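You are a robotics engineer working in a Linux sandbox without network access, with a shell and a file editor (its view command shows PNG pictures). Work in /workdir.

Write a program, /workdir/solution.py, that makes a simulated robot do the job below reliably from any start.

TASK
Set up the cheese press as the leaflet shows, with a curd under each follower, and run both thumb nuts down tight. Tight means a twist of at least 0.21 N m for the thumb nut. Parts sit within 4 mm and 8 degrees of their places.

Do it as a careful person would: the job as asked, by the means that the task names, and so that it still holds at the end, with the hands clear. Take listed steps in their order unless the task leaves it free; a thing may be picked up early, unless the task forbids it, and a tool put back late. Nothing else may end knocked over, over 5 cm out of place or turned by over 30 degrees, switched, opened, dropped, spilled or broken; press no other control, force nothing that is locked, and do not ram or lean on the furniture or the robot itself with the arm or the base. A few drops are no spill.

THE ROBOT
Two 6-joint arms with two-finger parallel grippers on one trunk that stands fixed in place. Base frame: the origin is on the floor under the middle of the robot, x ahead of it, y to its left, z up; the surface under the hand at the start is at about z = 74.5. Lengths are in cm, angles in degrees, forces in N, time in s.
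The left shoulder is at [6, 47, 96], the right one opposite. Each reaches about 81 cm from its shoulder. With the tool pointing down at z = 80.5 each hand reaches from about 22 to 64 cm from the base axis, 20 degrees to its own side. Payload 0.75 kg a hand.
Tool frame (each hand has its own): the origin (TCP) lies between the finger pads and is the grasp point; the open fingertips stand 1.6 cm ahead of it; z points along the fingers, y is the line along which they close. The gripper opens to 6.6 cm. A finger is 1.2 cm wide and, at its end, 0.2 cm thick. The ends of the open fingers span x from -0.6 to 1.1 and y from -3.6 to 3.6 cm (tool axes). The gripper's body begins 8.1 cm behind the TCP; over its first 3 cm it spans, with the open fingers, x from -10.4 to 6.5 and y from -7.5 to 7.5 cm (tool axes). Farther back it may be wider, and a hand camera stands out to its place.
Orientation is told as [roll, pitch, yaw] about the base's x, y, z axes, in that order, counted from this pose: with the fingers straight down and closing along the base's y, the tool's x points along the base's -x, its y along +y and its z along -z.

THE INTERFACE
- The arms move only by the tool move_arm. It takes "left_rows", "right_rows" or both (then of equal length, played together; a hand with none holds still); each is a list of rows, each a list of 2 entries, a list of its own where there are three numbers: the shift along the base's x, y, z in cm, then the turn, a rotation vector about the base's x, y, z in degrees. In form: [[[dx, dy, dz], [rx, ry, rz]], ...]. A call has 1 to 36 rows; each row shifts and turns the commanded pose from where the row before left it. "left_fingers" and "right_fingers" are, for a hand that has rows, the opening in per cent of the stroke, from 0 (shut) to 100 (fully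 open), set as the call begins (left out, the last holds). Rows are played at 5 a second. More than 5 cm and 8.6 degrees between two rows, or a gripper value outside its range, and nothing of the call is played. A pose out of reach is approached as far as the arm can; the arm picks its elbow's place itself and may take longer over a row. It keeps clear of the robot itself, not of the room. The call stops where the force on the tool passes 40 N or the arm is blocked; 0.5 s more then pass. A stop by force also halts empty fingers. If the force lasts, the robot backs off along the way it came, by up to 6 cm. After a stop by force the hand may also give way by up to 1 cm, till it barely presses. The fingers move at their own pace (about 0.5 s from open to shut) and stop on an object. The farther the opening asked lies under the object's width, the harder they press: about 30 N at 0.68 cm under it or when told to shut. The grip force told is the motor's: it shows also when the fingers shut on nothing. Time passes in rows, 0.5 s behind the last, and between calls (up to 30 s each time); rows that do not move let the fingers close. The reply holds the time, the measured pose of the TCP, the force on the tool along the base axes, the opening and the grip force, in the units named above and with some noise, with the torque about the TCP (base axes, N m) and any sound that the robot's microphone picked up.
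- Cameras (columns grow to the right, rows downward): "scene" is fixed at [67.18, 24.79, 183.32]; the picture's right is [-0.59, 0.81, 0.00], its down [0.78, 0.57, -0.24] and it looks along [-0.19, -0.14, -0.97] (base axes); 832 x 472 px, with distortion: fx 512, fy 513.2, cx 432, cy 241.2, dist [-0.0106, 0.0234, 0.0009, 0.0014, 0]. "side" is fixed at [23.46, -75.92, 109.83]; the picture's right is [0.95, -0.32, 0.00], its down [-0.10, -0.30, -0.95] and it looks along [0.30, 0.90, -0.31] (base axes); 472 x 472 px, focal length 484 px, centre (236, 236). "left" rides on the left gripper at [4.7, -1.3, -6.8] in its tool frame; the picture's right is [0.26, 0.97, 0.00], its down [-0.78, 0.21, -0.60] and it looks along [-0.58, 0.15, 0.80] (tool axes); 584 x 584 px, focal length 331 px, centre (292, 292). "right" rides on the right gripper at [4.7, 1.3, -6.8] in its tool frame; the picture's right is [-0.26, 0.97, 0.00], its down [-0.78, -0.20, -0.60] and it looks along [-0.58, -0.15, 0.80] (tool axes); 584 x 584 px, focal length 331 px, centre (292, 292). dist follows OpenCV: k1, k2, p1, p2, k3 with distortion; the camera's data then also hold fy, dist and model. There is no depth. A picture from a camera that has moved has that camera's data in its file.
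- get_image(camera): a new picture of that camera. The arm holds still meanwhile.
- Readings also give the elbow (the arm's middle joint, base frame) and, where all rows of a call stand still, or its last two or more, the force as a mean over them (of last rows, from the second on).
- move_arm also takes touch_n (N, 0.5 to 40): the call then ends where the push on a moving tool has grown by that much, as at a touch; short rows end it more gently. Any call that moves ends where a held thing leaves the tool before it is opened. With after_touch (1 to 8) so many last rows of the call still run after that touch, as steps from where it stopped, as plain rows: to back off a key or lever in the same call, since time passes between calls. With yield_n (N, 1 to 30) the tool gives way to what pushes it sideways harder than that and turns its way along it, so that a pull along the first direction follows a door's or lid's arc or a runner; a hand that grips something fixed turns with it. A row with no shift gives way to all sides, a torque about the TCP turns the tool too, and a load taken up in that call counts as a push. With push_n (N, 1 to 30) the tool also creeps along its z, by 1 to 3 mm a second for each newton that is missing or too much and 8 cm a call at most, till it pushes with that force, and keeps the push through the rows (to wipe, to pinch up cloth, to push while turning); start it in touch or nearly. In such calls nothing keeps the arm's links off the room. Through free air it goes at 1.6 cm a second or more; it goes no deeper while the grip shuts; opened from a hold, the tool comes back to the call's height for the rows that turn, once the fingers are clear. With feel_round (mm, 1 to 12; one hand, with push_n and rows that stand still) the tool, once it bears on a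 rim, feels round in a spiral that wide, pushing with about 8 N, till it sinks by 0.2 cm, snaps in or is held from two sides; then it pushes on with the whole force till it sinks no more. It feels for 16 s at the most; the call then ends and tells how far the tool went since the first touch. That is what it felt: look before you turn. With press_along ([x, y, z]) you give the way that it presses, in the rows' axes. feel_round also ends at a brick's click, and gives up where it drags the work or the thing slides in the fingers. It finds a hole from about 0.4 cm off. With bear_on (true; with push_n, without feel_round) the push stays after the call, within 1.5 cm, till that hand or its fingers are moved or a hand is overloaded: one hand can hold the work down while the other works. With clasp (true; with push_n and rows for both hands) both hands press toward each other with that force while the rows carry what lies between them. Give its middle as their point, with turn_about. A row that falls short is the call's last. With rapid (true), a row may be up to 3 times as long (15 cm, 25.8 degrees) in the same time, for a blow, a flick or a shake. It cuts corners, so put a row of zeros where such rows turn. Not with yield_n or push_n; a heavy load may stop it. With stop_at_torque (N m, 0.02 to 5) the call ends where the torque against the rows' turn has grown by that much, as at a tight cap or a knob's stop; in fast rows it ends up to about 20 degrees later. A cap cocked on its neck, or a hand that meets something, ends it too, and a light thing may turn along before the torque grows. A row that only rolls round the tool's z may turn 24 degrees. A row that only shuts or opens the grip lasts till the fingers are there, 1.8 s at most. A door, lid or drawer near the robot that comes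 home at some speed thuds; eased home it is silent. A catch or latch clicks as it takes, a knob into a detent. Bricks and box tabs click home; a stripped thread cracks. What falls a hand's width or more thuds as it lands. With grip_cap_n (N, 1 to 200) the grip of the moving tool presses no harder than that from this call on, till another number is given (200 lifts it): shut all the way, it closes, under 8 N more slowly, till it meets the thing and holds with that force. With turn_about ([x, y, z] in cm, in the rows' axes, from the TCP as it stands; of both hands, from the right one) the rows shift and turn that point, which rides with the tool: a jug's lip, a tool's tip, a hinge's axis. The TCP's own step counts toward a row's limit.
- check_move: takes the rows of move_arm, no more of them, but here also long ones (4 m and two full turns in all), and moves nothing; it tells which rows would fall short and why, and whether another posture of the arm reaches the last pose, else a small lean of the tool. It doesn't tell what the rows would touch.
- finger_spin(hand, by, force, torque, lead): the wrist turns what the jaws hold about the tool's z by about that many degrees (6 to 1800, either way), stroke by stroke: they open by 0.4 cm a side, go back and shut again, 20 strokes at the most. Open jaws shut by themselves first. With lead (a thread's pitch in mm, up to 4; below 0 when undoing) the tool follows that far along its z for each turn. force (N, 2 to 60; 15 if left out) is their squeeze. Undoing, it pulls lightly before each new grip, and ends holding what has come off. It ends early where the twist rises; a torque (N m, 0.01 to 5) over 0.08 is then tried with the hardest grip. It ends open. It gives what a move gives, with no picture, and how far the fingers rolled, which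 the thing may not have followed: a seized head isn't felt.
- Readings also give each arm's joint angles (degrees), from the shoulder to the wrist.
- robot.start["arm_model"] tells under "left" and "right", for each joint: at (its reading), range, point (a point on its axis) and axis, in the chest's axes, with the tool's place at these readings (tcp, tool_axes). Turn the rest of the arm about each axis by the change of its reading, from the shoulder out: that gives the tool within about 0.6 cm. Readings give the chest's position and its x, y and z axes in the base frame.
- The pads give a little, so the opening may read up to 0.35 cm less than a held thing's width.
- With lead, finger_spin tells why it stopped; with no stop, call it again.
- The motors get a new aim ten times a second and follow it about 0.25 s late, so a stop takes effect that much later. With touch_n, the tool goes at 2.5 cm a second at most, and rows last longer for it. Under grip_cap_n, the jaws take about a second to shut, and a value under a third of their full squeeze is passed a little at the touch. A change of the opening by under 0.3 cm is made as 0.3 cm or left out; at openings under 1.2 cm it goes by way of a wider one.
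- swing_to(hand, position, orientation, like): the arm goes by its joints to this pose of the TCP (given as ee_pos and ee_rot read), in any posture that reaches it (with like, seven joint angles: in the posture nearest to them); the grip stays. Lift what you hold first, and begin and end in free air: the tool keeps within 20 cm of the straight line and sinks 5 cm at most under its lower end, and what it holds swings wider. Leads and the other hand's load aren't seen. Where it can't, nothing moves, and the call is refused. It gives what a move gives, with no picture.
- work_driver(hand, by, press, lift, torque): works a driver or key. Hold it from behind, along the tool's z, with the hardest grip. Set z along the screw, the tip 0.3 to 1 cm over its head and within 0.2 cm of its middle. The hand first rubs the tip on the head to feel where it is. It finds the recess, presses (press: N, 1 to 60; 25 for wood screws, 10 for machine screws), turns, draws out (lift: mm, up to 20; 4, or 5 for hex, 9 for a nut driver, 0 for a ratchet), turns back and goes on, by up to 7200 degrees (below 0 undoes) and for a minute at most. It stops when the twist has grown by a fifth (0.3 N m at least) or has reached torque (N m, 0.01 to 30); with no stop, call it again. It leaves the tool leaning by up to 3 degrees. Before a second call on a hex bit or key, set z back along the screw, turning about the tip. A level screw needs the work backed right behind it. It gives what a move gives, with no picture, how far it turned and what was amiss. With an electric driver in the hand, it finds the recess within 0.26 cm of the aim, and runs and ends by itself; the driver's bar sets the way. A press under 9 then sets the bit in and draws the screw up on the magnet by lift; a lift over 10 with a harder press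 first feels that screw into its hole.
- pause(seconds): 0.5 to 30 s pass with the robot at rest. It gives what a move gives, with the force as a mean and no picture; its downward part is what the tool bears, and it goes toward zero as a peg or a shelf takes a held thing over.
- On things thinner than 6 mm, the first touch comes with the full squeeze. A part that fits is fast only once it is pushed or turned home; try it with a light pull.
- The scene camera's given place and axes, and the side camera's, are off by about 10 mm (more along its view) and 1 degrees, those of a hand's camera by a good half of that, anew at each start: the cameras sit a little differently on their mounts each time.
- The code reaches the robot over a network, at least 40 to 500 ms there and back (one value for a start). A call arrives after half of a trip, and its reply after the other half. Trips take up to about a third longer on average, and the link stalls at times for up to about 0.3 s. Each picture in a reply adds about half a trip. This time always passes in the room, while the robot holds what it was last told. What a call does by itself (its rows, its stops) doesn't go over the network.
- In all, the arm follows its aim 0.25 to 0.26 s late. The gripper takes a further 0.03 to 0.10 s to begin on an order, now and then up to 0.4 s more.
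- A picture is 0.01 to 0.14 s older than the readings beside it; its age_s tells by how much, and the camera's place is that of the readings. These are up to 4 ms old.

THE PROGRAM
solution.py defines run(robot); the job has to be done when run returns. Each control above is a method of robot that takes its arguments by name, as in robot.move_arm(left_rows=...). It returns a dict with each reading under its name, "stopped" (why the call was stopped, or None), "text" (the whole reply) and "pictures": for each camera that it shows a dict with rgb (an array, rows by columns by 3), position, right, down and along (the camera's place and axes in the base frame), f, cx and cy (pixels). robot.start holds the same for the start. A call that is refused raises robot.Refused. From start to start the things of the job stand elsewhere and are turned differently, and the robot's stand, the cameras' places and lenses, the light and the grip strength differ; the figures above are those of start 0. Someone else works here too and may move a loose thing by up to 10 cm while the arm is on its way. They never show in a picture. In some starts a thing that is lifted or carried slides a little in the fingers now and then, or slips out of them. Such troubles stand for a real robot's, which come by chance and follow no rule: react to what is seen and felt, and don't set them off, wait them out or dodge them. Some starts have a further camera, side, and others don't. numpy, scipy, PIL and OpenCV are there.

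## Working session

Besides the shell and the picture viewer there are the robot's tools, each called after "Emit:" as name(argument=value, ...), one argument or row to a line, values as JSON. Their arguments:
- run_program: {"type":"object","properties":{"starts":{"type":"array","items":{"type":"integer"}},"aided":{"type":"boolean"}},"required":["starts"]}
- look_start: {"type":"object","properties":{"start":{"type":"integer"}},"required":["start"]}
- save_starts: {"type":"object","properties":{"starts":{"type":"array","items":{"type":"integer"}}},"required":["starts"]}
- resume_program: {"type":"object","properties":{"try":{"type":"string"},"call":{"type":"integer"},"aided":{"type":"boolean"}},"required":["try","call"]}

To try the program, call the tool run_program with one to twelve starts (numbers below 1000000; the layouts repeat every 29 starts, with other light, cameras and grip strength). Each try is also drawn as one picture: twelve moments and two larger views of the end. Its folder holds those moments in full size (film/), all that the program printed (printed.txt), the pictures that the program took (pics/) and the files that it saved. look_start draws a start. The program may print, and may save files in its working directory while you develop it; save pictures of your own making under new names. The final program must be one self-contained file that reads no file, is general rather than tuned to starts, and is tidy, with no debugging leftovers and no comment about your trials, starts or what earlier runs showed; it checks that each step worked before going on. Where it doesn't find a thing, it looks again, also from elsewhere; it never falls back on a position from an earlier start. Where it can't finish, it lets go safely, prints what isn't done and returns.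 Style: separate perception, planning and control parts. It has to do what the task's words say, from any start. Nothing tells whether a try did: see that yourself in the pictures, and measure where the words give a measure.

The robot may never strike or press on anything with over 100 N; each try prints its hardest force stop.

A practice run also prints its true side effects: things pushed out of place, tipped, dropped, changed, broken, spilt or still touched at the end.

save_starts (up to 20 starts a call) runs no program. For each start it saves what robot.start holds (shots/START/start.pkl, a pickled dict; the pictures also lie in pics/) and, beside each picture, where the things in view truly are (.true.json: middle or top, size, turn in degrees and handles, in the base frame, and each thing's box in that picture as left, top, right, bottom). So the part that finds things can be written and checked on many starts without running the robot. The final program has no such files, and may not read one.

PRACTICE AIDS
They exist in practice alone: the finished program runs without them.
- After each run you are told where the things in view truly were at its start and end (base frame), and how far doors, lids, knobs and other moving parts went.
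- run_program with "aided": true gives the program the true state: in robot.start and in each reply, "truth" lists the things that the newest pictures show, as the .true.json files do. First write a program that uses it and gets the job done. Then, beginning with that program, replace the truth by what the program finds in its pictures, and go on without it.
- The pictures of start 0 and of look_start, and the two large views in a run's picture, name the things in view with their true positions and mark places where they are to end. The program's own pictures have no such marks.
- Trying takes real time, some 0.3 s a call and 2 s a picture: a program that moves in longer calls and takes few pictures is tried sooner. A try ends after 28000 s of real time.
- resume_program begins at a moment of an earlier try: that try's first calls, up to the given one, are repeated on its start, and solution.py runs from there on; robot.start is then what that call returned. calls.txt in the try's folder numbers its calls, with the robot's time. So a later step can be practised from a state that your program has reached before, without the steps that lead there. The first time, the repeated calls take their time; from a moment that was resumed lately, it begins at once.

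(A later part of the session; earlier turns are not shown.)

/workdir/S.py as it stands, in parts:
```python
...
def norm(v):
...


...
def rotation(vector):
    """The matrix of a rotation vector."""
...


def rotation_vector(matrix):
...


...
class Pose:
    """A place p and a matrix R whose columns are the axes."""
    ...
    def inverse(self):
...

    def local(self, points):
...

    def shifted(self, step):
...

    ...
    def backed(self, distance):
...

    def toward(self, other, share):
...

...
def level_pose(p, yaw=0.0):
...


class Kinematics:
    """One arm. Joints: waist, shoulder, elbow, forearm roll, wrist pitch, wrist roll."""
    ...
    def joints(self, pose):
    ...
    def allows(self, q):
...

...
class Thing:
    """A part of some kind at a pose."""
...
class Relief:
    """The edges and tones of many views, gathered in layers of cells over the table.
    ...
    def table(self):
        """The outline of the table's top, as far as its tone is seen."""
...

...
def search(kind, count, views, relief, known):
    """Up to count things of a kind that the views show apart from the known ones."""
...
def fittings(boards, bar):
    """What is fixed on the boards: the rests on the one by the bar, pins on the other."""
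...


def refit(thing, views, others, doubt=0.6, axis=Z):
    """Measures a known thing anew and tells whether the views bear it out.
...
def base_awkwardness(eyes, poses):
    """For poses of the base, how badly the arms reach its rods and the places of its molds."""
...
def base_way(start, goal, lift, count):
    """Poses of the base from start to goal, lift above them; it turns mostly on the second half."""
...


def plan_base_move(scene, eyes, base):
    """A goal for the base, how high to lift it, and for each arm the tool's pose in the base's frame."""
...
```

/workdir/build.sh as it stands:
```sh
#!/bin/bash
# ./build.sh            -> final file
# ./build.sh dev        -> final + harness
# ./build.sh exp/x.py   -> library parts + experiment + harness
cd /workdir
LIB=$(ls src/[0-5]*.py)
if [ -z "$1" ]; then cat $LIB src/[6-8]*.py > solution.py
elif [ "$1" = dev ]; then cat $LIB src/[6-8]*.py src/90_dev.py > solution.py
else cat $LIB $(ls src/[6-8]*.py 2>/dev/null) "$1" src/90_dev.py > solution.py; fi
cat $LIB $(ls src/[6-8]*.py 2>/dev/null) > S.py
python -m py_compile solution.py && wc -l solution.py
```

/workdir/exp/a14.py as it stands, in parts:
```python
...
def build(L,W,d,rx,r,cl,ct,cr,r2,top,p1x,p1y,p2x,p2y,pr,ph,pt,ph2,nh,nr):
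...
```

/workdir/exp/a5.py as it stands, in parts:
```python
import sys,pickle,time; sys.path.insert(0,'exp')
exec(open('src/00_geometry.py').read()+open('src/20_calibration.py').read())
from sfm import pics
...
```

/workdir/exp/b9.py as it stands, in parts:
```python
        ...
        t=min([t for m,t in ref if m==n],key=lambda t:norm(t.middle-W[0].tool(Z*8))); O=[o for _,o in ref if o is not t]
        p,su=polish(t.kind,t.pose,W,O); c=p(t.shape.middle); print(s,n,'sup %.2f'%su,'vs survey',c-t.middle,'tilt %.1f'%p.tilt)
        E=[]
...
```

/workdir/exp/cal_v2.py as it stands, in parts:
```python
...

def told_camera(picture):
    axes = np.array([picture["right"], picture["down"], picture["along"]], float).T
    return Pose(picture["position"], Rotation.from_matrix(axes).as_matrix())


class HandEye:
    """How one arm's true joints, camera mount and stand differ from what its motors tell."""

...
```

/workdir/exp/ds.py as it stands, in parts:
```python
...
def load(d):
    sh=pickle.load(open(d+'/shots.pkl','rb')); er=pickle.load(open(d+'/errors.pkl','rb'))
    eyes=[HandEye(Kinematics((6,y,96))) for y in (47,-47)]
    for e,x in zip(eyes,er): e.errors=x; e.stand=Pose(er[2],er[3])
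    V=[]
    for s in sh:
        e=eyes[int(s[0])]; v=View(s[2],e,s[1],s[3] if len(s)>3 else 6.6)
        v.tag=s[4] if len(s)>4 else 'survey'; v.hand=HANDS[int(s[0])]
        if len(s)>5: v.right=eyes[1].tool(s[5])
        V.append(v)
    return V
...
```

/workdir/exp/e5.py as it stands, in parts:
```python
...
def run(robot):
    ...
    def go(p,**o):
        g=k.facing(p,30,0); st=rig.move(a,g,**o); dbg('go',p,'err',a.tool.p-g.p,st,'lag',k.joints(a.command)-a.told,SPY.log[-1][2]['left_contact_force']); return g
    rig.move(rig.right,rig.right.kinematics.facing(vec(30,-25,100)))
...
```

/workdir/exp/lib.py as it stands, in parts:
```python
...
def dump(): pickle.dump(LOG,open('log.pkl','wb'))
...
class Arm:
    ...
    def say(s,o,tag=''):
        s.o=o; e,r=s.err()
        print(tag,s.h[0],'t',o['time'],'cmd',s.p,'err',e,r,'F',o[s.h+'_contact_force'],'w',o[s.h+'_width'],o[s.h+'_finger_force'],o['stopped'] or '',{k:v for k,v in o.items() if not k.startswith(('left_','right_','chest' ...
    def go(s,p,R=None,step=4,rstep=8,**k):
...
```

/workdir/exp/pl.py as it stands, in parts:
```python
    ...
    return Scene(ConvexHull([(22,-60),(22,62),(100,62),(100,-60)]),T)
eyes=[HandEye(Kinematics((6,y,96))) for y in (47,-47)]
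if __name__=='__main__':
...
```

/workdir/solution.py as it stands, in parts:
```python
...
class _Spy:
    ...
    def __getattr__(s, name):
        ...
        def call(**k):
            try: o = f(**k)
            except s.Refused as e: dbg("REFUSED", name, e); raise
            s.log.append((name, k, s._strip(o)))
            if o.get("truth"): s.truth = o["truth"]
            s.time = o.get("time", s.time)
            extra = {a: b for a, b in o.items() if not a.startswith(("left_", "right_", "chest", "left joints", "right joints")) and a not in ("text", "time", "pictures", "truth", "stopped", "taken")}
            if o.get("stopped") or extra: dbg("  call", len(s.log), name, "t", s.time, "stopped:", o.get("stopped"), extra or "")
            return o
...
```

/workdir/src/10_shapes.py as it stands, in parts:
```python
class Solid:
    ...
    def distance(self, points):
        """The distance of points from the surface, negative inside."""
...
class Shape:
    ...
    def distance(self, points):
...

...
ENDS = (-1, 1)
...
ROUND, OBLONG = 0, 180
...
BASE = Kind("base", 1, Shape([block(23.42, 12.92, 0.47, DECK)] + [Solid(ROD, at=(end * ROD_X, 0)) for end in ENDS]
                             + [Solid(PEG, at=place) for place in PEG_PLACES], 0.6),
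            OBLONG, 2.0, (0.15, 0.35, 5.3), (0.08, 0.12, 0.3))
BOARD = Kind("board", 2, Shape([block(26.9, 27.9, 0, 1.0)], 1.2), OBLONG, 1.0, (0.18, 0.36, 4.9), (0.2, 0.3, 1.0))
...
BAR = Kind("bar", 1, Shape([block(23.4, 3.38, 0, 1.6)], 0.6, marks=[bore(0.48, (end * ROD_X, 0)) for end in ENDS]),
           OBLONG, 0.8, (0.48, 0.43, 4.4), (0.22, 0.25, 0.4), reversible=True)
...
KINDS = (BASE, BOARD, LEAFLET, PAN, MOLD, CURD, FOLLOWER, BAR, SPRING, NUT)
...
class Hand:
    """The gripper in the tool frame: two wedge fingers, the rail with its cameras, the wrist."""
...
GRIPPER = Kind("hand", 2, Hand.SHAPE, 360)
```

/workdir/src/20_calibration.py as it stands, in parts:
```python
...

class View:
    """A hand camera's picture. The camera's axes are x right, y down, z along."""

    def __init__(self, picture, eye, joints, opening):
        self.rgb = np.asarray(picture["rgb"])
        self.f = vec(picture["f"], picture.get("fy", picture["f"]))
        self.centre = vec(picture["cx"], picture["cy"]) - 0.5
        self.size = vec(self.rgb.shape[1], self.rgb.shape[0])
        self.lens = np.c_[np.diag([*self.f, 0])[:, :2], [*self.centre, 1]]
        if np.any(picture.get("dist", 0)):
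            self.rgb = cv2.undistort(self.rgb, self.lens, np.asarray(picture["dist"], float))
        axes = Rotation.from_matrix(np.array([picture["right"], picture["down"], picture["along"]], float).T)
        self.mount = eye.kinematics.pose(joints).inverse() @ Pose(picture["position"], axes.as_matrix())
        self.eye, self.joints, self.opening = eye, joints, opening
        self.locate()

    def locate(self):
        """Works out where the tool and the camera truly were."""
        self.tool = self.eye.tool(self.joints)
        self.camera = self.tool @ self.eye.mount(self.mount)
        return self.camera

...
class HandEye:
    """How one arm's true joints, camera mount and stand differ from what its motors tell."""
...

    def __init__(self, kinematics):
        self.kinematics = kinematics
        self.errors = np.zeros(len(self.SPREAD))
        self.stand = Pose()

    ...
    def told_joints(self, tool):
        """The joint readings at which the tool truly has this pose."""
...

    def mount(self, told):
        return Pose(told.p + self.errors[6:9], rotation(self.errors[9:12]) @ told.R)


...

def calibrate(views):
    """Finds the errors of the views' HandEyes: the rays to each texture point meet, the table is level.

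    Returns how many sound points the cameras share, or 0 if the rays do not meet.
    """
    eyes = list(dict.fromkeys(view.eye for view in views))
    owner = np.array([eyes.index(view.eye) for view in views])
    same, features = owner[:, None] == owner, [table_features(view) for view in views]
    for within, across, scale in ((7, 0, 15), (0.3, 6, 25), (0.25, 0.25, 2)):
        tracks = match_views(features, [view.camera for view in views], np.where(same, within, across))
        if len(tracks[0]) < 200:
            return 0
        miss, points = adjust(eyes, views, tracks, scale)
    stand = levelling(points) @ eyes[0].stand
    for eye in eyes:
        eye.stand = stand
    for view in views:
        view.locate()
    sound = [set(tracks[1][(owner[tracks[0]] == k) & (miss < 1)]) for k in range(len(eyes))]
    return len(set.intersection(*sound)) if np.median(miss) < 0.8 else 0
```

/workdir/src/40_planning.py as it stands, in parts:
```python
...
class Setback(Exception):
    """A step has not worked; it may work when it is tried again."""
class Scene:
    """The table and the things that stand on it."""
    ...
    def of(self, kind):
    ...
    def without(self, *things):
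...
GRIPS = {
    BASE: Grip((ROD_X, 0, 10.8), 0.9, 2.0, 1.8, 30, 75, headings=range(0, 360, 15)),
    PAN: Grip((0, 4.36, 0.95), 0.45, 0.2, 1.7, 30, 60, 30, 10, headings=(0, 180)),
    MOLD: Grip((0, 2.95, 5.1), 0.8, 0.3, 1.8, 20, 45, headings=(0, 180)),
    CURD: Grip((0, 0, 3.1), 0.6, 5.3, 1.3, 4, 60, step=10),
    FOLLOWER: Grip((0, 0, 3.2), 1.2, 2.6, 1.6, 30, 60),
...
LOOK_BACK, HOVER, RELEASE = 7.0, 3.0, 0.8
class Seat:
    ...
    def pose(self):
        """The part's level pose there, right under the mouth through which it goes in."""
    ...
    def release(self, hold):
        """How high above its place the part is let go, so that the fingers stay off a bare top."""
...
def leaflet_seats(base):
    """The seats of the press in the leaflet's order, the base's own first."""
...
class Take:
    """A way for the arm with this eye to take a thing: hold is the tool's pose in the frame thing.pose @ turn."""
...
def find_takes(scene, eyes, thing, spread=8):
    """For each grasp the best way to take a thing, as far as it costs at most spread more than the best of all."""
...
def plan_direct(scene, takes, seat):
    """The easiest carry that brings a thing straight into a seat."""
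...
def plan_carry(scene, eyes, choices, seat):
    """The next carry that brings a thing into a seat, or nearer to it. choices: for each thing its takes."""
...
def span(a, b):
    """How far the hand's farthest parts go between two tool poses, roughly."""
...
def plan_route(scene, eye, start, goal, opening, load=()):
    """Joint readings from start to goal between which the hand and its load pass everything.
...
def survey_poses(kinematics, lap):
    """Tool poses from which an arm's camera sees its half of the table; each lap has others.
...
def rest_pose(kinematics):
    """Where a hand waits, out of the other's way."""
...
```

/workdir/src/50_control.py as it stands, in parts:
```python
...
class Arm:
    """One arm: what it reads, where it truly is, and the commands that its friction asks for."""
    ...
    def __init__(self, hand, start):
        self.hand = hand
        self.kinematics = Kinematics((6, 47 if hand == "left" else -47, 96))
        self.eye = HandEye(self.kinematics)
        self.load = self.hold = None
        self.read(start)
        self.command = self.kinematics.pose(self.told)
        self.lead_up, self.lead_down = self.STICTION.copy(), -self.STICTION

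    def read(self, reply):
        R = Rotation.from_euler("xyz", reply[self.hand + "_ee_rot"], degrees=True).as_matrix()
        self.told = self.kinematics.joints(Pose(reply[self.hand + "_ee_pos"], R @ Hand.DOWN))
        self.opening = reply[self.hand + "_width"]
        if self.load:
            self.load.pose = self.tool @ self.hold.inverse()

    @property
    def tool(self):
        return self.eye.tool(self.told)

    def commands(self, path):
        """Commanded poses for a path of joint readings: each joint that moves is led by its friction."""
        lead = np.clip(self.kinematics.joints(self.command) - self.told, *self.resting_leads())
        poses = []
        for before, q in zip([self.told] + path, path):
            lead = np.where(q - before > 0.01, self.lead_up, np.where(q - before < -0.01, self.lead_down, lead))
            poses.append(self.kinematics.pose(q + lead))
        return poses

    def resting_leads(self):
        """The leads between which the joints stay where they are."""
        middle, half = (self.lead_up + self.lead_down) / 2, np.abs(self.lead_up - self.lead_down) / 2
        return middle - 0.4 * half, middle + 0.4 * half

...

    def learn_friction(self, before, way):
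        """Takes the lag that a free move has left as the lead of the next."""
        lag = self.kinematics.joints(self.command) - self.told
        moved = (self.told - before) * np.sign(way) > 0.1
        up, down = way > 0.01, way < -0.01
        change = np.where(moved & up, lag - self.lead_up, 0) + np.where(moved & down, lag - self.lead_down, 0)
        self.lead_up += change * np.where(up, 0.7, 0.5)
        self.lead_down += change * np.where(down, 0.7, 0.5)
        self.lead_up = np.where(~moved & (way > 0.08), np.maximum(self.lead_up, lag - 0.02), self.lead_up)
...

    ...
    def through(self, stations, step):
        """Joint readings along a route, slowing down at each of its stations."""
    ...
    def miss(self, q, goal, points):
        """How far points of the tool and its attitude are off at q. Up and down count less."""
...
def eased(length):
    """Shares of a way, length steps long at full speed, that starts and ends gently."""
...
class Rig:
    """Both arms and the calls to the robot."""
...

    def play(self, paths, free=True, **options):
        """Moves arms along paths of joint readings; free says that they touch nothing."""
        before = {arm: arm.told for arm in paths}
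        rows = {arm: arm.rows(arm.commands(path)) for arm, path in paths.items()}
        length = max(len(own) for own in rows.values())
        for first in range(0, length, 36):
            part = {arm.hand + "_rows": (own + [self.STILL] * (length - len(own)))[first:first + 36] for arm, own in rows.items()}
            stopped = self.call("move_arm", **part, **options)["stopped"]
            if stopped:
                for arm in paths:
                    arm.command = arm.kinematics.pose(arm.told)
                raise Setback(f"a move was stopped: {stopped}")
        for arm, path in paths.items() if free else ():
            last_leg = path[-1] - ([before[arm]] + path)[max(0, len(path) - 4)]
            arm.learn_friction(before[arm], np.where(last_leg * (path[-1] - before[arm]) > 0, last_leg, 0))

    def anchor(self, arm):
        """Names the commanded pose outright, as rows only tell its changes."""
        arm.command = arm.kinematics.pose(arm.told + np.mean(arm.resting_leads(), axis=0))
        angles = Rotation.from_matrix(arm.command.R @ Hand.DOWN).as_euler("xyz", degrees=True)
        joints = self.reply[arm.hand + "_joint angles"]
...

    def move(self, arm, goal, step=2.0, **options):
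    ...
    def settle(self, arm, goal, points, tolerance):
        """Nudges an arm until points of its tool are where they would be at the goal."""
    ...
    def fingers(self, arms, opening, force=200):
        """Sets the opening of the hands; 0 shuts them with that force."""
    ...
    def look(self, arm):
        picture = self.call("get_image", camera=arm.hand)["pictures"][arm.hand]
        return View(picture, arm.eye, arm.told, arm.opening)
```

```bash
cd /workdir; export OMP_NUM_THREADS=1; python - <<'E'
def sub(f,a,b,n=1):
    s=open(f).read(); assert a in s,(f,a); open(f,'w').write(s.replace(a,b,n))
f='src/20_calibration.py'
sub(f,'''class View:''','''def told_camera(picture):
    """The pose of a picture's camera as the robot tells it."""
    axes = np.array([picture["right"], picture["down"], picture["along"]], float).T
    return Pose(picture["position"], Rotation.from_matrix(axes).as_matrix())


class View:''')
sub(f,'def __init__(self, picture, eye, joints, opening):','def __init__(self, picture, eye, opening):')
sub(f,'''        axes = Rotation.from_matrix(np.array([picture["right"], picture["down"], picture["along"]], float).T)
        self.mount = eye.kinematics.pose(joints).inverse() @ Pose(picture["position"], axes.as_matrix())
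        self.eye, self.joints, self.opening = eye, joints, opening
''','''        self.eye, self.opening = eye, opening
        self.joints = eye.kinematics.joints(told_camera(picture) @ eye.told_mount.inverse())
''')
sub(f,'self.tool @ self.eye.mount(self.mount)','self.tool @ self.eye.mount')
sub(f,'''    def __init__(self, kinematics):
        self.kinematics = kinematics
''','''    def __init__(self, kinematics, told_mount):
        self.kinematics, self.told_mount = kinematics, told_mount
''')
sub(f,'''    def mount(self, told):
        return Pose(told.p + self.errors[6:9], rotation(self.errors[9:12]) @ told.R)''','''    @property
    def mount(self):
        """The camera's true pose in the tool frame."""
        return Pose(self.told_mount.p + self.errors[6:9], rotation(self.errors[9:12]) @ self.told_mount.R)''')
f='src/50_control.py'
sub(f,'''        self.eye = HandEye(self.kinematics)
        self.load = self.hold = None
        self.read(start)
        self.command = self.kinematics.pose(self.told)
''','''        self.load = self.hold = None
        self.read(start)
        self.command = self.kinematics.pose(self.told)
        self.eye = HandEye(self.kinematics, self.command.inverse() @ told_camera(start["pictures"][hand]))
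''')
sub(f,'''        self.told = self.kinematics.joints(Pose(reply[self.hand + "_ee_pos"], R @ Hand.DOWN))
        self.opening = reply[self.hand + "_width"]
        if self.load:''','''        self.opening = reply[self.hand + "_width"]
        self.stand_at(self.kinematics.joints(Pose(reply[self.hand + "_ee_pos"], R @ Hand.DOWN)))

    def stand_at(self, told):
        self.told = told
        if self.load:''')
sub(f,'''        picture = self.call("get_image", camera=arm.hand)["pictures"][arm.hand]
        return View(picture, arm.eye, arm.told, arm.opening)''','''        view = View(self.robot.get_image(camera=arm.hand)["pictures"][arm.hand], arm.eye, arm.opening)
        arm.stand_at(view.joints)
        return view''')
sub(f,'''            poses.append(self.kinematics.pose(q + lead))
        return poses
''','''            poses.append(self.kinematics.pose(q + lead))
        return poses, q + lead, self.kinematics.pose(q + np.clip(lead, *self.resting_leads()))
''')
sub(f,'''"""Commanded poses for a path of joint readings: each joint that moves is led by its friction."""''','''"""Commands for a path of joint readings, in which each joint that moves is led by its friction.

        Returns the poses, the joint angles of the last one, and a pose in which the arm then rests.
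        """''')
sub(f,'return middle - 0.4 * half, middle + 0.4 * half','return middle - 0.25 * half, middle + 0.25 * half')
sub(f,'''    def learn_friction(self, before, way):
        """Takes the lag that a free move has left as the lead of the next."""
        lag = self.kinematics.joints(self.command) - self.told
''','''    def learn_friction(self, before, way, aim):
        """Takes the lag that a free move has left behind its aim as the lead of the next."""
        lag = aim - self.told
''')
s=open(f).read(); a=s.index('    def play('); b=s.index('    def anchor')
s=s[:a]+'''    def play(self, paths, free=True, **options):
        """Moves arms along paths of joint readings; free says that they end touching nothing."""
        before, aims, rows = {arm: arm.told for arm in paths}, {}, {}
        for arm, path in paths.items():
            poses, aims[arm], resting = arm.commands(path)
            rows[arm] = arm.rows(poses + poses[-1:] * 2 + [resting])
        length = max(len(own) for own in rows.values())
        for first in range(0, length, 36):
            part = {arm.hand + "_rows": (own + [self.STILL] * (length - len(own)))[first:first + 36] for arm, own in rows.items()}
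            stopped = self.call("move_arm", **part, **options)["stopped"]
            if stopped:
                for arm in paths:
                    arm.command = arm.kinematics.pose(arm.told)
                raise Setback(f"a move was stopped: {stopped}")
        for arm, path in paths.items() if free else ():
            last_leg = path[-1] - ([before[arm]] + path)[max(0, len(path) - 4)]
            arm.learn_friction(before[arm], np.where(last_leg * (path[-1] - before[arm]) > 0, last_leg, 0), aims[arm])

'''+s[b:]
open(f,'w').write(s)
f='exp/ds.py'
sub(f,"eyes=[HandEye(Kinematics((6,y,96))) for y in (47,-47)]","eyes=[HandEye(Kinematics((6,y,96)),None) for y in (47,-47)]")
sub(f,"e=eyes[int(s[0])]; v=View(s[2],e,s[1],s[3] if len(s)>3 else 6.6)","e=eyes[int(s[0])]; e.told_mount=e.told_mount or e.kinematics.pose(s[1]).inverse()@told_camera(s[2]); v=View(s[2],e,s[3] if len(s)>3 else 6.6)")
sub('exp/pl.py',"HandEye(Kinematics((6,y,96)))","HandEye(Kinematics((6,y,96)),None)")
E
cat > src/60_skills.py <<'E'


class Worker:
    """Carries out plans with the rig, checks them by eye and keeps the scene up to date."""

    def __init__(self, rig, scene, seats):
        self.rig, self.scene, self.seats = rig, scene, seats

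    def arm_of(self, eye):
        return self.rig.arms[self.rig.eyes.index(eye)]

    def surroundings(self, arm, *but):
        """All that may be in an arm's way or in its camera's: the things and the other hand."""
        hands = [Thing(GRIPPER, other.tool) for other in self.rig.arms if other is not arm]
        return Scene(self.scene.table, self.scene.without(*but).things + hands)

    def travel(self, arm, goal, **options):
        load = arm.hold.local(arm.load.shape.skin[::len(arm.load.shape.skin) // 150 + 1]) if arm.load else ()
        route = plan_route(self.surroundings(arm, arm.load), arm.eye, arm.told, arm.eye.told_joints(goal), arm.opening, load)
        self.rig.play({arm: arm.through(route, 2.6 if arm.load else 3.6)}, **options)

    def park(self, arm):
        rest = rest_pose(arm.kinematics)
        if norm(arm.tool.p - rest.p) > 4:
            self.travel(arm, rest)

    def measure(self, arm, thing, views, doubt=0.6):
        """Measures a thing anew; what is seated in the press goes with the base."""
        before = thing.pose
        if not refit(thing, views, self.surroundings(arm, thing).things, doubt):
            raise Setback(f"the {thing.kind.name} is not where it was")
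        for seat in self.seats[1:] if thing.kind is BASE else ():
            if seat.part:
                seat.part.pose = thing.pose @ before.inverse() @ seat.part.pose

    def measure_load(self, arm, view):
        """Sees how the load lies in the fingers."""
        if not refit(arm.load, [view], self.surroundings(arm, arm.load).things, 0.5, arm.load.pose.axis):
            raise Setback(f"the {arm.load.kind.name} is not in the fingers")
        arm.hold = arm.load.pose.inverse() @ arm.tool

    def measure_seat(self, arm, seat, views, doubt=0.6):
        if seat.host:
            for host in dict.fromkeys([self.seats[0].part, seat.host.part]):
                self.measure(arm, host, views, doubt)

    def reach(self, take):
        """Brings the open fingers round a thing, looking at it twice on the way."""
        arm, grip = self.arm_of(take.eye), GRIPS[take.thing.kind]
        self.rig.fingers([arm], Hand.OPEN)
        self.travel(arm, take.tool.backed(LOOK_BACK))
        views = [self.rig.look(arm)]
        self.measure(arm, take.thing, views)
        self.rig.move(arm, take.tool.backed(3.0))
        views.append(self.rig.look(arm))
        self.measure(arm, take.thing, views, 0.3)
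        self.rig.fingers([arm], grip.opening)
        tips = np.array([(Hand.PAD_X, end * grip.width / 2, Hand.TIP) for end in ENDS])
        self.rig.move(arm, take.tool.backed(1.6), 1.0)
        self.rig.settle(arm, take.tool.backed(1.6), tips, 0.15)
        self.rig.move(arm, take.tool, 0.6)
        self.rig.settle(arm, take.tool, tips, 0.1)
        if norm(arm.tool(tips) - take.tool(tips)).max() > 0.55:
            raise Setback(f"the fingers do not get round the {take.thing.kind.name}")

    def clench(self, arms, kind):
        grip = GRIPS[kind]
        self.rig.fingers(arms, 0, grip.force)
        for _ in range(4):
            if all(arm.opening < grip.width + 0.1 for arm in arms):
                break
            self.rig.call("pause", seconds=0.5)
        if not all(-0.6 < arm.opening - grip.width < 0.5 for arm in arms):
            raise Setback(f"the fingers have missed the {kind.name}")

    def pick(self, take):
        """Takes a thing up and returns the take as it has turned out."""
        arm, thing = self.arm_of(take.eye), take.thing
        self.reach(take)
        self.clench([arm], thing.kind)
        thing.pose = thing.pose @ take.turn
        off_centre = arm.tool.local(thing.pose(GRIPS[thing.kind].point * (0, 1, 1) + X * take.hold.p[0]))[1]
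        arm.load, arm.hold = thing, thing.pose.inverse() @ arm.tool.shifted(off_centre * arm.tool.R[:, 1])
        self.rig.move(arm, arm.tool.shifted(2 * Z), 0.8)
        self.measure_load(arm, self.rig.look(arm))
        return Take(0, arm.eye, thing, Pose(), arm.hold, take.risk)

    def put(self, carry):
        """Brings the load into its seat and lets it go."""
        arm, seat, thing = self.arm_of(carry.take.eye), carry.seat, carry.take.thing

        def tool(height):
            return (seat.pose @ carry.turn).shifted(Z * height) @ arm.hold

        self.travel(arm, tool(seat.entry + HOVER))
        views = [self.rig.look(arm)]
        self.measure_load(arm, views[0])
        if seat.host:
            self.measure_seat(arm, seat, views)
            self.thread(arm, seat, tool, views)
        self.rig.move(arm, tool(seat.release(arm.hold)), 0.7, free=False)
        self.let_go([arm], thing.kind)
        thing.pose = seat.pose @ carry.turn
        self.rig.move(arm, arm.tool.backed(LOOK_BACK), 1.3)
        self.rig.fingers([arm], Hand.OPEN)
        views = [self.rig.look(arm)]
        self.measure_seat(arm, seat, views, 0.4)
        self.measure(arm, thing, views)

    def thread(self, arm, seat, tool, views):
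        """Gets the load started in the mouth of its seat; tool gives the tool's pose for a height above the seat."""
        for attempt in range(5):
            self.rig.move(arm, tool(seat.entry + 0.9), 1.0)
            view = self.rig.look(arm)
            self.measure_load(arm, view)
            self.measure_seat(arm, seat, [views[0], view], 0.3)
            ends = ENDS if seat.kind.period == OBLONG else (0,)
            mouth = arm.hold.local([X * end * 0.82 * seat.kind.shape.radius for end in ends])
            above = arm.eye.tool(arm.eye.told_joints(tool(seat.entry)) - 0.45 * Arm.SHOULDER)
            self.rig.move(arm, above, 1.0)
            self.rig.settle(arm, above, mouth, 0.05)
            depth = min(seat.entry - seat.drop, 0.8)
            fall = arm.tool.p[2] - tool(seat.entry - depth).p[2]
            rate = arm.tool.p[2] - arm.eye.tool(arm.told + Arm.SHOULDER).p[2]
            self.rig.play({arm: [arm.told + share * fall / rate * Arm.SHOULDER for share in (0.25, 0.5, 0.75, 1)]}, free=False)
            if arm.tool.p[2] < tool(seat.entry - 0.45 * depth).p[2] or depth < 0.4:
                return
        raise Setback(f"the {seat.kind.name} does not go into its place")

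    def let_go(self, arms, kind):
        for arm in arms:
            arm.load = None
        self.rig.fingers(arms, GRIPS[kind].width + RELEASE)

    def move_base(self):
        """Lifts the base by its collars with both hands to where both can work on it."""
        base, arms = self.seats[0].part, self.rig.arms
        goal, lift, holds = plan_base_move(self.scene, self.rig.eyes, base)
        for arm, hold in zip(arms, holds):
            self.reach(Take(0, arm.eye, base, Pose(), hold, 0))
        self.clench(arms, BASE)
        start = level_pose(base.pose.p, base.pose.yaw)
        holds = [start.inverse() @ arm.tool for arm in arms]

        def follow(poses, free=True):
            self.rig.play({arm: [arm.eye.told_joints(pose @ hold) for pose in poses] for arm, hold in zip(arms, holds)}, free)

        for rows in (6, 2):
            follow([start.shifted(Z * lift * (1 - (rows - 2) / 4 * (1 - share))) for share in eased(rows)])
        follow(base_way(start, goal, lift, int(span(start, goal) / 1.4) + 8)[1:])
        follow([goal.shifted(Z * (lift - (lift + 0.5) * share)) for share in eased(2 * lift)], free=False)
        self.let_go(arms, BASE)
        base.pose = goal
        self.rig.play({arm: arm.line(arm.tool.backed(LOOK_BACK), 1.3) for arm in arms})
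        self.rig.fingers(arms, Hand.OPEN)
        self.measure(arms[0], base, [self.rig.look(arm) for arm in arms], 1.0)
E
cat > src/70_job.py <<'E'


# ======================================================================================
# THE JOB
# ======================================================================================

class Job:
    """Works through the leaflet, and takes stock anew after each setback."""

    def __init__(self, robot):
        self.rig, self.worker, self.laps = Rig(robot), None, 0

    def survey(self):
        """Pictures of the whole table."""
        arms, views = self.rig.arms, []
        for poses in zip(*[survey_poses(arm.kinematics, self.laps) for arm in arms]):
            self.rig.play({arm: arm.line(pose, 3.6) for arm, pose in zip(arms, poses)})
            views += [self.rig.look(arm) for arm in arms]
        self.laps += 1
        return views

    def get_bearings(self):
        for arm in self.rig.arms:
            self.rig.anchor(arm)
        views = self.survey()
        print("shared", calibrate(views))
        relief, things = Relief(views), []
        for kind in KINDS:
            things += search(kind, kind.count, views, relief, things)
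        scene = Scene(relief.table(), things)
        things += fittings(scene.of(BOARD), scene.of(BAR)[0])
        self.worker = Worker(self.rig, scene, leaflet_seats(scene.of(BASE)[0]))

    def fill(self, seat):
        """Carries a part into a seat or nearer to it."""
        worker, scene, eyes = self.worker, self.worker.scene, self.rig.eyes
        loose = scene.without(*[other.part for other in worker.seats]).of(seat.kind)
        carry = plan_carry(scene, eyes, [find_takes(scene, eyes, thing) for thing in loose], seat)
        for arm in self.rig.arms:
            if arm.eye is not carry.take.eye:
                worker.park(arm)
        take = worker.pick(carry.take)
        carry = plan_direct(scene, [take], carry.seat)
        if carry.take is None:
            carry = plan_carry(scene, eyes, [[take]], seat)
        worker.put(carry)
        if carry.seat is seat:
            seat.part = take.thing

    def next_step(self):
        seats = self.worker.seats
        if not seats[1].part and base_awkwardness(self.rig.eyes, [seats[0].part.pose])[0] > 25:
            self.worker.move_base()
        else:
            self.fill(next(seat for seat in seats if not seat.part))

    def do(self):
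        if not self.worker:
            self.get_bearings()
        while not all(seat.part for seat in self.worker.seats[:-2]):
            self.next_step()


def run(robot):
    Job(robot).do()
E
cat > src/90_dev.py <<'E'


# ---------------- practice harness (not part of the final program) ----------------
import pickle as _pickle, time as _time, traceback as _tb, os as _os, glob as _glob, copy as _copy
np.set_printoptions(precision=2, suppress=True, linewidth=200)
_LOGF = open("dev.txt", "w")
def dbg(*a): print(*a, file=_LOGF, flush=True)
class _Spy:
    def __init__(s, robot): s._r = robot; s.start = robot.start; s.Refused = robot.Refused; s.log = []; s.truth = robot.start.get("truth"); s.time = robot.start.get("time", 0); s.pics = 0
    def _strip(s, o):
        d = dict(o); d["pictures"] = {c: {k: v for k, v in p.items() if k != "rgb"} for c, p in o.get("pictures", {}).items()}
        return d
    def __getattr__(s, name):
        f = getattr(s._r, name)
        def call(**k):
            try: o = f(**k)
            except s.Refused as e: dbg("REFUSED", name, e); raise
            s.log.append((name, k, s._strip(o)))
            if o.get("truth"): s.truth = o["truth"]
            s.time = o.get("time", s.time)
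            extra = {a: b for a, b in o.items() if not a.startswith(("left_", "right_", "chest", "left joints", "right joints")) and a not in ("text", "time", "pictures", "truth", "stopped", "taken")}
            if o.get("stopped") or extra: dbg("  !call", len(s.log), name, "t", s.time, "stopped:", o.get("stopped"), extra or "")
            return o
        return call
def _registry():
    reg = {k: v for k, v in globals().items() if isinstance(v, (Kind, type)) and not k.startswith("_")}
    reg.update({k + ".shape": v.shape for k, v in reg.items() if isinstance(v, Kind)}); reg["SPY"] = SPY
    return reg
def _dump(obj, name):
    ids = {id(v): k for k, v in _registry().items() if getattr(v, "__module__", "") != "builtins" and (not isinstance(v, type) or v.__module__ == Pose.__module__)}
    class P(_pickle.Pickler):
        def persistent_id(s, o): return ids.get(id(o))
    with open(name, "wb") as f: P(f).dump(obj)
def _load(name):
    reg = _registry()
    class U(_pickle.Unpickler):
        def persistent_load(s, k): return reg[k]
    return U(open(name, "rb")).load()
def _wrap(owner, name, after=None, before=None):
    f = owner[name] if isinstance(owner, dict) else getattr(owner, name)
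    def g(*a, **k):
        memo = before(*a, **k) if before else None
        r = f(*a, **k)
        if after: after(r, memo, *a, **k)
        return r
    owner.__setitem__(name, g) if isinstance(owner, dict) else setattr(owner, name, g)
def _tag(): return "[%d %.0fs]" % (len(SPY.log), SPY.time)
_FITS = []
def _light(v): w = _copy.copy(v); w.rgb = None; return w
def _refit_after(r, memo, thing, views, others, doubt=0.6, axis=Z):
    d = thing.middle - memo(thing.shape.middle)
    dbg("    fit#%d %-9s n%d sup %.2f moved %s turned %s tilt %.1f at %s%s" % (len(_FITS), thing.kind.name, len(views), thing.support, d, rotation_vector(thing.pose.R @ memo.R.T).round(1), thing.pose.tilt, thing.middle, "" if r else " FAILED"))
    _FITS.append((thing.kind, memo, thing.pose, [_light(v) for v in views], [_copy.copy(o) for o in others], doubt, axis))
def _look_after(view, memo, rig, arm): SPY.pics += 1; view.index = len(SPY.log)
def _settle_after(r, memo, rig, arm, goal, points, tolerance):
    dbg("    settle %s: %d calls, miss %.2f -> %.2f off %s rot %s" % (arm.hand, len(SPY.log) - memo[0], memo[1], norm(arm.miss(arm.told, goal, points)[:-3]), (arm.tool(points) - goal(points)).mean(0), rotation_vector(arm.tool.R @ goal.R.T).round(1)))
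def _play_after(r, memo, rig, paths, free=True, **o):
    for arm, path in paths.items():
        t = arm.eye.tool(path[-1])
        if not free or norm(arm.tool.p - t.p) > 0.45: dbg("    play %s %s rows %d free %s at %s off %s F %s" % (_tag(), arm.hand, len(path), free, arm.tool.p, arm.tool.p - t.p, rig.reply.get(arm.hand + "_contact_force")))
def _step_before(job, *a):
    _dump(job, "ck_%d.pkl" % len(SPY.log)); dbg("checkpoint", len(SPY.log), "time", SPY.time, "cpu %.0f" % _time.process_time())
def _bearings_after(r, memo, job):
    for t in job.worker.scene.things: dbg("  %-14s %s yaw %.0f tilt %.0f sup %.2f" % (t.kind.name, t.middle, t.pose.yaw, t.pose.tilt, getattr(t, "support", 0)))
    dbg("  table", job.worker.scene.table.min_bound, job.worker.scene.table.max_bound)
    for e in job.rig.eyes: dbg("  errors", e.errors)
def _hold(t): return "%s lean %.0f roll %.0f p %s" % (t.thing.kind.name, 180 - t.hold.tilt, np.degrees(np.arcsin(t.hold.R[2, 1])), t.hold.p)
_G = globals()
_wrap(_G, "refit", _refit_after, lambda thing, *a, **k: thing.pose)
_wrap(_G, "calibrate", lambda r, m, views: (dbg("calibrate", r), _dump([_light(v) for v in views], "survey_%d.pkl" % len(SPY.log))))
_wrap(Rig, "look", _look_after)
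_wrap(Rig, "play", _play_after)
_wrap(Rig, "settle", _settle_after, lambda rig, arm, goal, points, tolerance: (len(SPY.log), norm(arm.miss(arm.told, goal, points)[:-3])))
_wrap(Worker, "reach", before=lambda w, t: dbg(_tag(), "REACH", w.arm_of(t.eye).hand, _hold(t), "cost %.1f tool tilt %.0f" % (t.cost, 180 - t.tool.tilt)))
_wrap(Worker, "clench", lambda r, m, w, arms, kind: dbg("    width", [(a.opening, w.rig.reply[a.hand + "_finger_force"]) for a in arms]))
_wrap(Worker, "put", lambda r, m, w, c: dbg("    PUT off", c.seat.pose.local(c.take.thing.pose.p), "tilt %.1f" % c.take.thing.pose.tilt), lambda w, c: dbg(_tag(), "PUT", _hold(c.take), "to", c.seat.pose.p, "" if c.seat.host else "RELAY", "cost %.1f" % c.cost))
_wrap(Job, "next_step", before=_step_before)
_wrap(Job, "get_bearings", _bearings_after)
def _resumed(robot):
    for line in open("/workdir/resume.txt").read().split():
        for ck in _glob.glob("/workdir/runs/%s/ck_*.pkl" % line):
            job = _load(ck)
            if abs(job.rig.reply["time"] - robot.start["time"]) < 0.06 and norm(np.subtract(job.rig.reply["left_ee_pos"], robot.start["left_ee_pos"])) < 0.3:
                dbg("resumed", ck); return job
    raise RuntimeError("no checkpoint for time %s" % robot.start.get("time"))
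_main = _G.get("experiment", lambda job: job.do())
def run(robot):
    global SPY
    SPY = _Spy(robot); t0 = _time.time()
    try: _main(_resumed(robot) if robot.start.get("time", 1) > 0 else Job(SPY))
    except Exception: dbg(_tb.format_exc()); print(_tb.format_exc()[-300:])
    finally:
        dbg("real s", round(_time.time() - t0), "cpu", round(_time.process_time()), "sim", SPY.time, "pics", SPY.pics)
        _pickle.dump((SPY._strip(robot.start), SPY.log), open("log.pkl", "wb")); _dump(_FITS, "fits.pkl")
E
./build.sh dev; cat > exp/c5.py <<'E'
from ds import *
K=[Kinematics((6,y,96)) for y in (47,-47)]
for lap in range(5):
    P=[survey_poses(k,lap) for k in K]; m=99
    for k,ps in zip(K,P):
        for p in ps:
            if not k.allows(k.joints(p)): print('lap',lap,'not allowed',p.p,k.joints(p))
        for a,b in zip(ps,ps[1:]):
            for s in np.linspace(0,1,10):
                if not k.allows(k.joints(a.toward(b,s))): print('  way',a.p,b.p,k.joints(a.toward(b,s))); break
    for i in range(12):
        for s in np.linspace(0,1,6):
            for t in (0,s,1):
                a,b=P[0][i].toward(P[0][i+1],s),P[1][i].toward(P[1][i+1],t); m=min(m,Hand.SHAPE.distance(a.local(b(Hand.BODY))).min())
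    print(lap,m)
E
python exp/c5.py; ls runs/012_start0 | head -20; head -5 runs/012_start0/calls.txt;  ls runs/012_start0/pics | head -8
```

```text
1811 solution.py
  way [27.  0. 98.] [36.  0. 98.] [-59.22  43.72  37.78   0.    98.5  175.12]
  way [36.  0. 98.] [40. 16. 98.] [-55.14  38.2   47.79   1.48  93.59 174.47]
  way [27. -0. 98.] [36. -0. 98.] [  59.22   43.72   37.78   -0.     98.5  -175.12]
  way [36. -0. 98.] [ 40. -16.  98.] [  55.14   38.2    47.79   -1.48   93.59 -174.47]
0 14.954835507334815
  way [34.32  1.73 98.61] [37.81 14.57 99.5 ] [-54.81  25.02  68.65   1.39  79.25 178.5 ]
  way [34.32 -1.73 98.61] [ 37.81 -14.57  99.5 ] [  54.81   25.02   68.65   -1.39   79.25 -178.5 ]
1 13.99304300638854
  way [24.75 -2.67 98.55] [34.73  1.02 98.85] [ -60.07   36.33   49.67   -1.08   90.29 -174.46]
  way [34.73  1.02 98.85] [38.57 14.12 98.69] [-56.16  33.32  54.89  -1.65  86.69 170.11]
  way [24.75  2.67 98.55] [34.73 -1.02 98.85] [ 60.07  36.33  49.67   1.08  90.29 174.46]
  way [34.73 -1.02 98.85] [ 38.57 -14.12  98.69] [  56.16   33.32   54.89    1.65   86.69 -170.11]
2 15.741846966763791
  way [34.72  0.52 99.48] [39.78 14.76 98.  ] [-54.41  28.27  63.14   1.27  82.29 179.99]
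  way [34.72 -0.52 99.48] [ 39.78 -14.76  98.  ] [  54.41   28.27   63.14   -1.27   82.29 -179.99]
3 15.809827001457114
  way [27.21 -1.95 99.74] [34.72  1.73 99.97] [ -58.04   37.77   44.97   -4.15   95.58 -170.6 ]
  way [34.72  1.73 99.97] [37.71 16.65 99.41] [-55.05  34.56  50.59  -3.36  93.2  169.44]
  way [27.21  1.95 99.74] [34.72 -1.73 99.97] [ 58.04  37.77  44.97   4.15  95.58 170.6 ]
  way [34.72 -1.73 99.97] [ 37.71 -16.65  99.41] [  55.05   34.56   50.59    3.36   93.2  -169.44]
4 14.371911107152416
calls.txt
dev.txt
errors.pkl
film
film.png
log.pkl
pics
printed.txt
shots.pkl
solution.py
1 0.9 s swing_to
2 1.8 s swing_to
3 4.3 s move_arm
4 4.5 s get_image
5 4.7 s get_image
000_left.json
000_left.png
000_right.json
000_right.png
000_scene.json
000_scene.png
000_side.json
000_side.png
```

```bash
cd /workdir; sed -i 's/self.rig.play({arm: arm.line(pose, 3.6) for arm, pose in zip(arms, poses)})/self.rig.play({arm: arm.through([arm.told, arm.eye.told_joints(pose)], 3.6) for arm, pose in zip(arms, poses)})/' src/70_job.py; ./build.sh dev
```

```text
1811 solution.py
```

Emit:
run_program(
  starts=[0],
  aided=true,
)

```text
start 0: the program ran to its end; ended at 198 s after 87 calls; force stops 0; side effects: cheese press board1 is still touched; picture: runs/013_start0/film.png
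truly, at the start (base frame, cm): cheese press base middle [44.9, 11.2, 83.3], turned 101.0 degrees; whey pan middle [66.7, 45.7, 76.3], turned 103.0 degrees; cheese mold middle [47.8, 52.1, 78.5], turned -107.0 degrees; cheese curd middle [54.2, -10.2, 77.5], turned -85.0 degrees; follower middle [36.8, -17.6, 77.3], turned 173.0 degrees; cheese mold middle [60.1, 28.6, 78.5], turned -52.0 degrees; cheese curd middle [55.0, -19.2, 77.5], turned -85.0 degrees; follower middle [41.3, -8.2, 77.7], turned -61.0 degrees; press bar middle [63.2, -17.9, 77.1], turned -85.0 degrees; press spring middle [48.5, 31.5, 77.0], turned 86.0 degrees; press spring middle [42.7, 27.6, 77.0], turned -178.0 degrees; thumb nut middle [57.5, -26.4, 76.3], turned 131.0 degrees; thumb nut middle [41.6, -28.9, 76.3], turned 155.0 degrees; second cheese press parts board middle [53.0, -18.8, 75.4], turned -85.0 degrees
truly, at the end (base frame, cm): cheese press base middle [29.2, 0.0, 83.3], turned 91.0 degrees; whey pan middle [66.7, 45.7, 76.3], turned 103.0 degrees; cheese mold middle [47.8, 52.1, 78.5], turned -107.0 degrees; cheese curd middle [54.2, -10.2, 77.5], turned -85.0 degrees; follower middle [36.8, -17.6, 77.3], turned 173.0 degrees; cheese mold middle [60.1, 28.6, 78.5], turned -52.0 degrees; cheese curd middle [55.0, -19.2, 77.5], turned -85.0 degrees; follower middle [41.3, -8.2, 77.7], turned -61.0 degrees; press bar middle [63.2, -17.9, 77.1], turned -85.0 degrees; press spring middle [48.5, 31.5, 77.0], turned 86.0 degrees; press spring middle [42.7, 27.6, 77.0], turned -178.0 degrees; thumb nut middle [57.5, -26.4, 76.3], turned 131.0 degrees; thumb nut middle [41.6, -28.9, 76.3], turned 155.0 degrees; first cheese press parts board middle [53.5, 39.0, 75.6], turned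 -90.0 degrees; cheese press leaflet middle [79.5, 10.0, 87.8], turned -90.0 degrees; second cheese press parts board middle [53.0, -18.8, 75.4], turned -85.0 degrees
shared 548
line 1575, in pick
    self.reach(take)
    ~~~~~~~~~~^^^^^^
  File "solution.py", line 1760, in g
    r = f(*a, **k)
  File "solution.py", line 1560, in reach
    raise Setback(f"the fingers do not get round the {take.thing.kind.name}")
<run_path>.Setback: the fingers do not get round the whey pan
```

```bash
cd /workdir; cat runs/013_start0/dev.txt | cut -c1-220
```

```text
    play [3 7s] left rows 11 free True at [31.93 20.2  97.06] off [-0.07  0.2  -0.94] F [0.5, -0.8, -2.6]
    play [3 7s] right rows 18 free True at [ 59.05 -40.2   96.63] off [ 0.05 -0.2  -1.37] F [-4.4, -1.1, -1.4]
    play [6 10s] left rows 10 free True at [26.91 -0.05 97.35] off [-0.09 -0.05 -0.65] F [-0.4, -1.5, 1.3]
    play [6 10s] right rows 7 free True at [ 54.94 -53.74  97.9 ] off [-0.06  0.26 -1.1 ] F [13.4, -3.4, 1.9]
    play [24 47s] left rows 14 free True at [58.96 39.83 97.37] off [-0.04 -0.17 -0.63] F [-1.4, 0.5, -3.2]
    play [30 63s] right rows 31 free True at [ 39.91 -16.33  97.24] off [-0.09 -0.33 -0.76] F [5.2, 4.4, -0.5]
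calibrate 548
  base           [43.92 11.3  83.27] yaw 101 tilt 0 sup 0.68
  board          [ 52.   -18.8   74.96] yaw 95 tilt 0 sup 0.60
  board          [52.41 39.14 74.97] yaw 90 tilt 0 sup 0.54
  leaflet        [70.88 10.19 78.19] yaw -90 tilt 60 sup 0.72
  whey pan       [65.66 45.89 76.22] yaw 104 tilt 3 sup 0.63
  mold           [46.67 52.23 78.49] yaw 32 tilt 0 sup 0.75
  mold           [59.05 28.76 78.46] yaw -18 tilt 0 sup 0.70
  curd           [ 54.08 -19.07  77.49] yaw -162 tilt 0 sup 0.57
  curd           [ 53.28 -10.1   77.46] yaw 143 tilt 0 sup 0.56
  follower       [ 35.88 -17.52  77.37] yaw -175 tilt 15 sup 0.58
  follower       [40.31 -8.16 77.79] yaw 118 tilt 0 sup 0.56
  bar            [ 62.33 -17.87  77.06] yaw -85 tilt 1 sup 0.59
  spring         [47.44 31.64 77.11] yaw 101 tilt 0 sup 0.78
  spring         [41.65 27.71 77.12] yaw -53 tilt 0 sup 0.76
  thumb nut      [ 56.62 -26.32  76.27] yaw 18 tilt 2 sup 0.76
  thumb nut      [ 40.66 -28.86  76.28] yaw -2 tilt 1 sup 0.75
  bar's rests    [ 52.   -18.8   75.31] yaw -85 tilt 0 sup 0.00
  springs' pins  [52.41 39.14 75.67] yaw -90 tilt 0 sup 0.00
  table [ 19.25 -62.75] [81.75 67.75]
  errors [-0.18  0.35 -0.45  0.79  3.9  -1.13 -0.26 -0.06 -0.09 -0.04  0.86 -0.03 -0.01 -0.03 -0.05]
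  errors [-0.46 -0.41  0.53  1.26  1.91  1.34  0.23 -0.42 -0.18 -0.04  0.04  0.09  0.04 -0.02 -0.07]
checkpoint 41 time 78.3 cpu 52
[41 78s] REACH left base lean 0 roll 0 p [ 9.49 -0.21 11.5 ] cost 0.0 tool tilt 0
    fit#0 base      n1 sup 0.72 moved [-0.04 -0.01 -0.06] turned [-0.   0.  -0.1] tilt 0.2 at [43.88 11.29 83.21]
    fit#1 base      n2 sup 0.70 moved [0.01 0.   0.02] turned [0.  0.1 0. ] tilt 0.2 at [43.89 11.29 83.23]
    settle left: 1 calls, miss 0.18 -> 0.09 off [0.07 0.05 0.02] rot [ 0.5 -0.3 -0.4]
    settle left: 2 calls, miss 0.13 -> 0.06 off [-0.06  0.01 -0.04] rot [-0.1 -0.1 -0. ]
[52 126s] REACH right base lean 30 roll 0 p [-9.72  0.09 11.56] cost 0.0 tool tilt 30
    fit#2 base      n1 sup 0.59 moved [0.09 0.03 0.05] turned [-0.2  0.1 -0.1] tilt 0.3 at [43.98 11.32 83.28]
    play [56 134s] right rows 4 free True at [44.61  0.96 89.05] off [ 0.23 -0.15  0.41] F [-5.4, -7.5, 0.0]
    fit#3 base      n2 sup 0.58 moved [ 0.01  0.   -0.  ] turned [0.  0.1 0. ] tilt 0.3 at [43.98 11.32 83.28]
    settle right: 0 calls, miss 0.08 -> 0.08 off [-0.06 -0.06 -0.03] rot [-0.2  0.1 -0.2]
    settle right: 2 calls, miss 0.24 -> 0.05 off [ 0.03  0.01 -0.1 ] rot [-0.2 -0.3  0.3]
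    width [(1.68, 29.7), (1.64, 29.8)]
    play [64 148s] left rows 9 free True at [41.97 20.56 91.84] off [-0.31 -0.11 -1.05] F [3.1, -3.6, -6.2]
    play [64 148s] right rows 9 free True at [45.55  1.65 91.39] off [-0.26 -0.07 -1.53] F [1.5, 4.6, -5.7]
    play [65 150s] right rows 4 free True at [45.7   1.68 92.31] off [-0.11 -0.04 -0.61] F [9.0, 16.9, -2.9]
    play [66 155s] left rows 20 free True at [28.25  9.39 93.26] off [ 0.27 -0.1   0.38] F [-1.0, 2.7, -5.3]
    play [66 155s] right rows 20 free True at [28.45 -9.78 93.62] off [ 0.24 -0.    0.71] F [1.7, 6.1, -3.2]
    play [67 160s] left rows 19 free False at [28.21  9.54 85.84] off [0.23 0.05 0.46] F [-0.9, 1.6, -2.5]
    play [67 160s] right rows 19 free False at [28.47 -9.65 85.99] off [0.26 0.13 0.58] F [1.0, 2.5, -1.5]
    play [69 164s] left rows 8 free True at [28.39  9.62 93.39] off [0.21 0.04 0.56] F [0.8, 0.9, -3.1]
    play [69 164s] right rows 8 free True at [ 25.09 -10.18  93.06] off [0.18 0.37 1.05] F [2.4, 4.4, -1.0]
    fit#4 base      n2 sup 0.71 moved [ 0.22 -0.   -0.04] turned [ 0.2 -0.1  0.2] tilt 0.2 at [28.22 -0.   83.22]
checkpoint 72 time 165.7 cpu 55
    play [73 173s] right rows 19 free True at [ 33.17 -47.1  101.45] off [ 0.17 -0.1   0.45] F [-1.5, 0.6, -3.2]
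[73 173s] REACH left whey pan lean 5 roll -5 p [0.3  4.46 2.1 ] cost 0.2 tool tilt 2
    play [75 180s] left rows 28 free True at [61.19 45.45 85.04] off [0.15 0.33 0.32] F [-6.4, -0.5, -0.2]
    fit#5 whey pan  n1 sup 0.54 moved [-0.11  0.15 -0.38] turned [  6.1 -11.7  -0.5] tilt 10.5 at [65.55 46.04 75.84]
    play [77 183s] left rows 5 free True at [60.03 45.   78.57] off [-0.24  0.09 -0.67] F [8.5, -0.3, -3.2]
    fit#6 whey pan  n2 sup 0.44 moved [-0.   -0.    0.02] turned [-0.8  3.3 -0. ] tilt 7.3 at [65.54 46.04 75.86]
    settle left: 0 calls, miss 0.13 -> 0.13 off [0.1  0.08 0.32] rot [-0.2 -0.2  0.1]
    play [81 189s] left rows 5 free True at [61.24 45.19 77.28] off [ 0.22 -0.06  0.64] F [-6.8, 0.7, 3.7]
    play [82 190s] left rows 1 free True at [61.32 45.17 77.26] off [ 0.29 -0.07  0.62] F [-7.1, 0.8, 8.7]
    play [83 192s] left rows 1 free True at [61.34 45.17 77.22] off [ 0.31 -0.06  0.57] F [-2.7, 0.8, 11.9]
    play [84 193s] left rows 1 free True at [61.31 45.17 77.22] off [ 0.28 -0.03  0.57] F [-6.5, 0.2, 11.1]
    play [85 195s] left rows 1 free True at [61.33 45.17 77.21] off [ 0.3  -0.03  0.56] F [-7.2, 0.9, 13.7]
    play [86 196s] left rows 1 free True at [61.33 45.17 77.21] off [ 0.29 -0.04  0.56] F [-2.7, 0.1, 13.4]
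    play [87 198s] left rows 1 free True at [61.4  45.17 77.18] off [ 0.35 -0.03  0.53] F [-5.2, 1.0, 16.9]
    settle left: 6 calls, miss 0.21 -> 0.24 off [ 0.36 -0.06  0.54] rot [ 0.7  0.4 -0.3]
Traceback (most recent call last):
  File "solution.py", line 1807, in run
    try: _main(_resumed(robot) if robot.start.get("time", 1) > 0 else Job(SPY))
         ~~~~~^^^^^^^^^^^^^^^^^^^^^^^^^^^^^^^^^^^^^^^^^^^^^^^^^^^^^^^^^^^^^^^^^
  File "solution.py", line 1803, in <lambda>
    _main = _G.get("experiment", lambda job: job.do())
                                             ~~~~~~^^
  File "solution.py", line 1713, in do
    self.next_step()
    ~~~~~~~~~~~~~~^^
  File "solution.py", line 1760, in g
    r = f(*a, **k)
  File "solution.py", line 1707, in next_step
    self.fill(next(seat for seat in seats if not seat.part))
    ~~~~~~~~~^^^^^^^^^^^^^^^^^^^^^^^^^^^^^^^^^^^^^^^^^^^^^^^
  File "solution.py", line 1694, in fill
    take = worker.pick(carry.take)
  File "solution.py", line 1575, in pick
    self.reach(take)
    ~~~~~~~~~~^^^^^^
  File "solution.py", line 1760, in g
    r = f(*a, **k)
  File "solution.py", line 1560, in reach
    raise Setback(f"the fingers do not get round the {take.thing.kind.name}")
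<run_path>.Setback: the fingers do not get round the whey pan

real s 226 cpu 57 sim 198.0 pics 34
```

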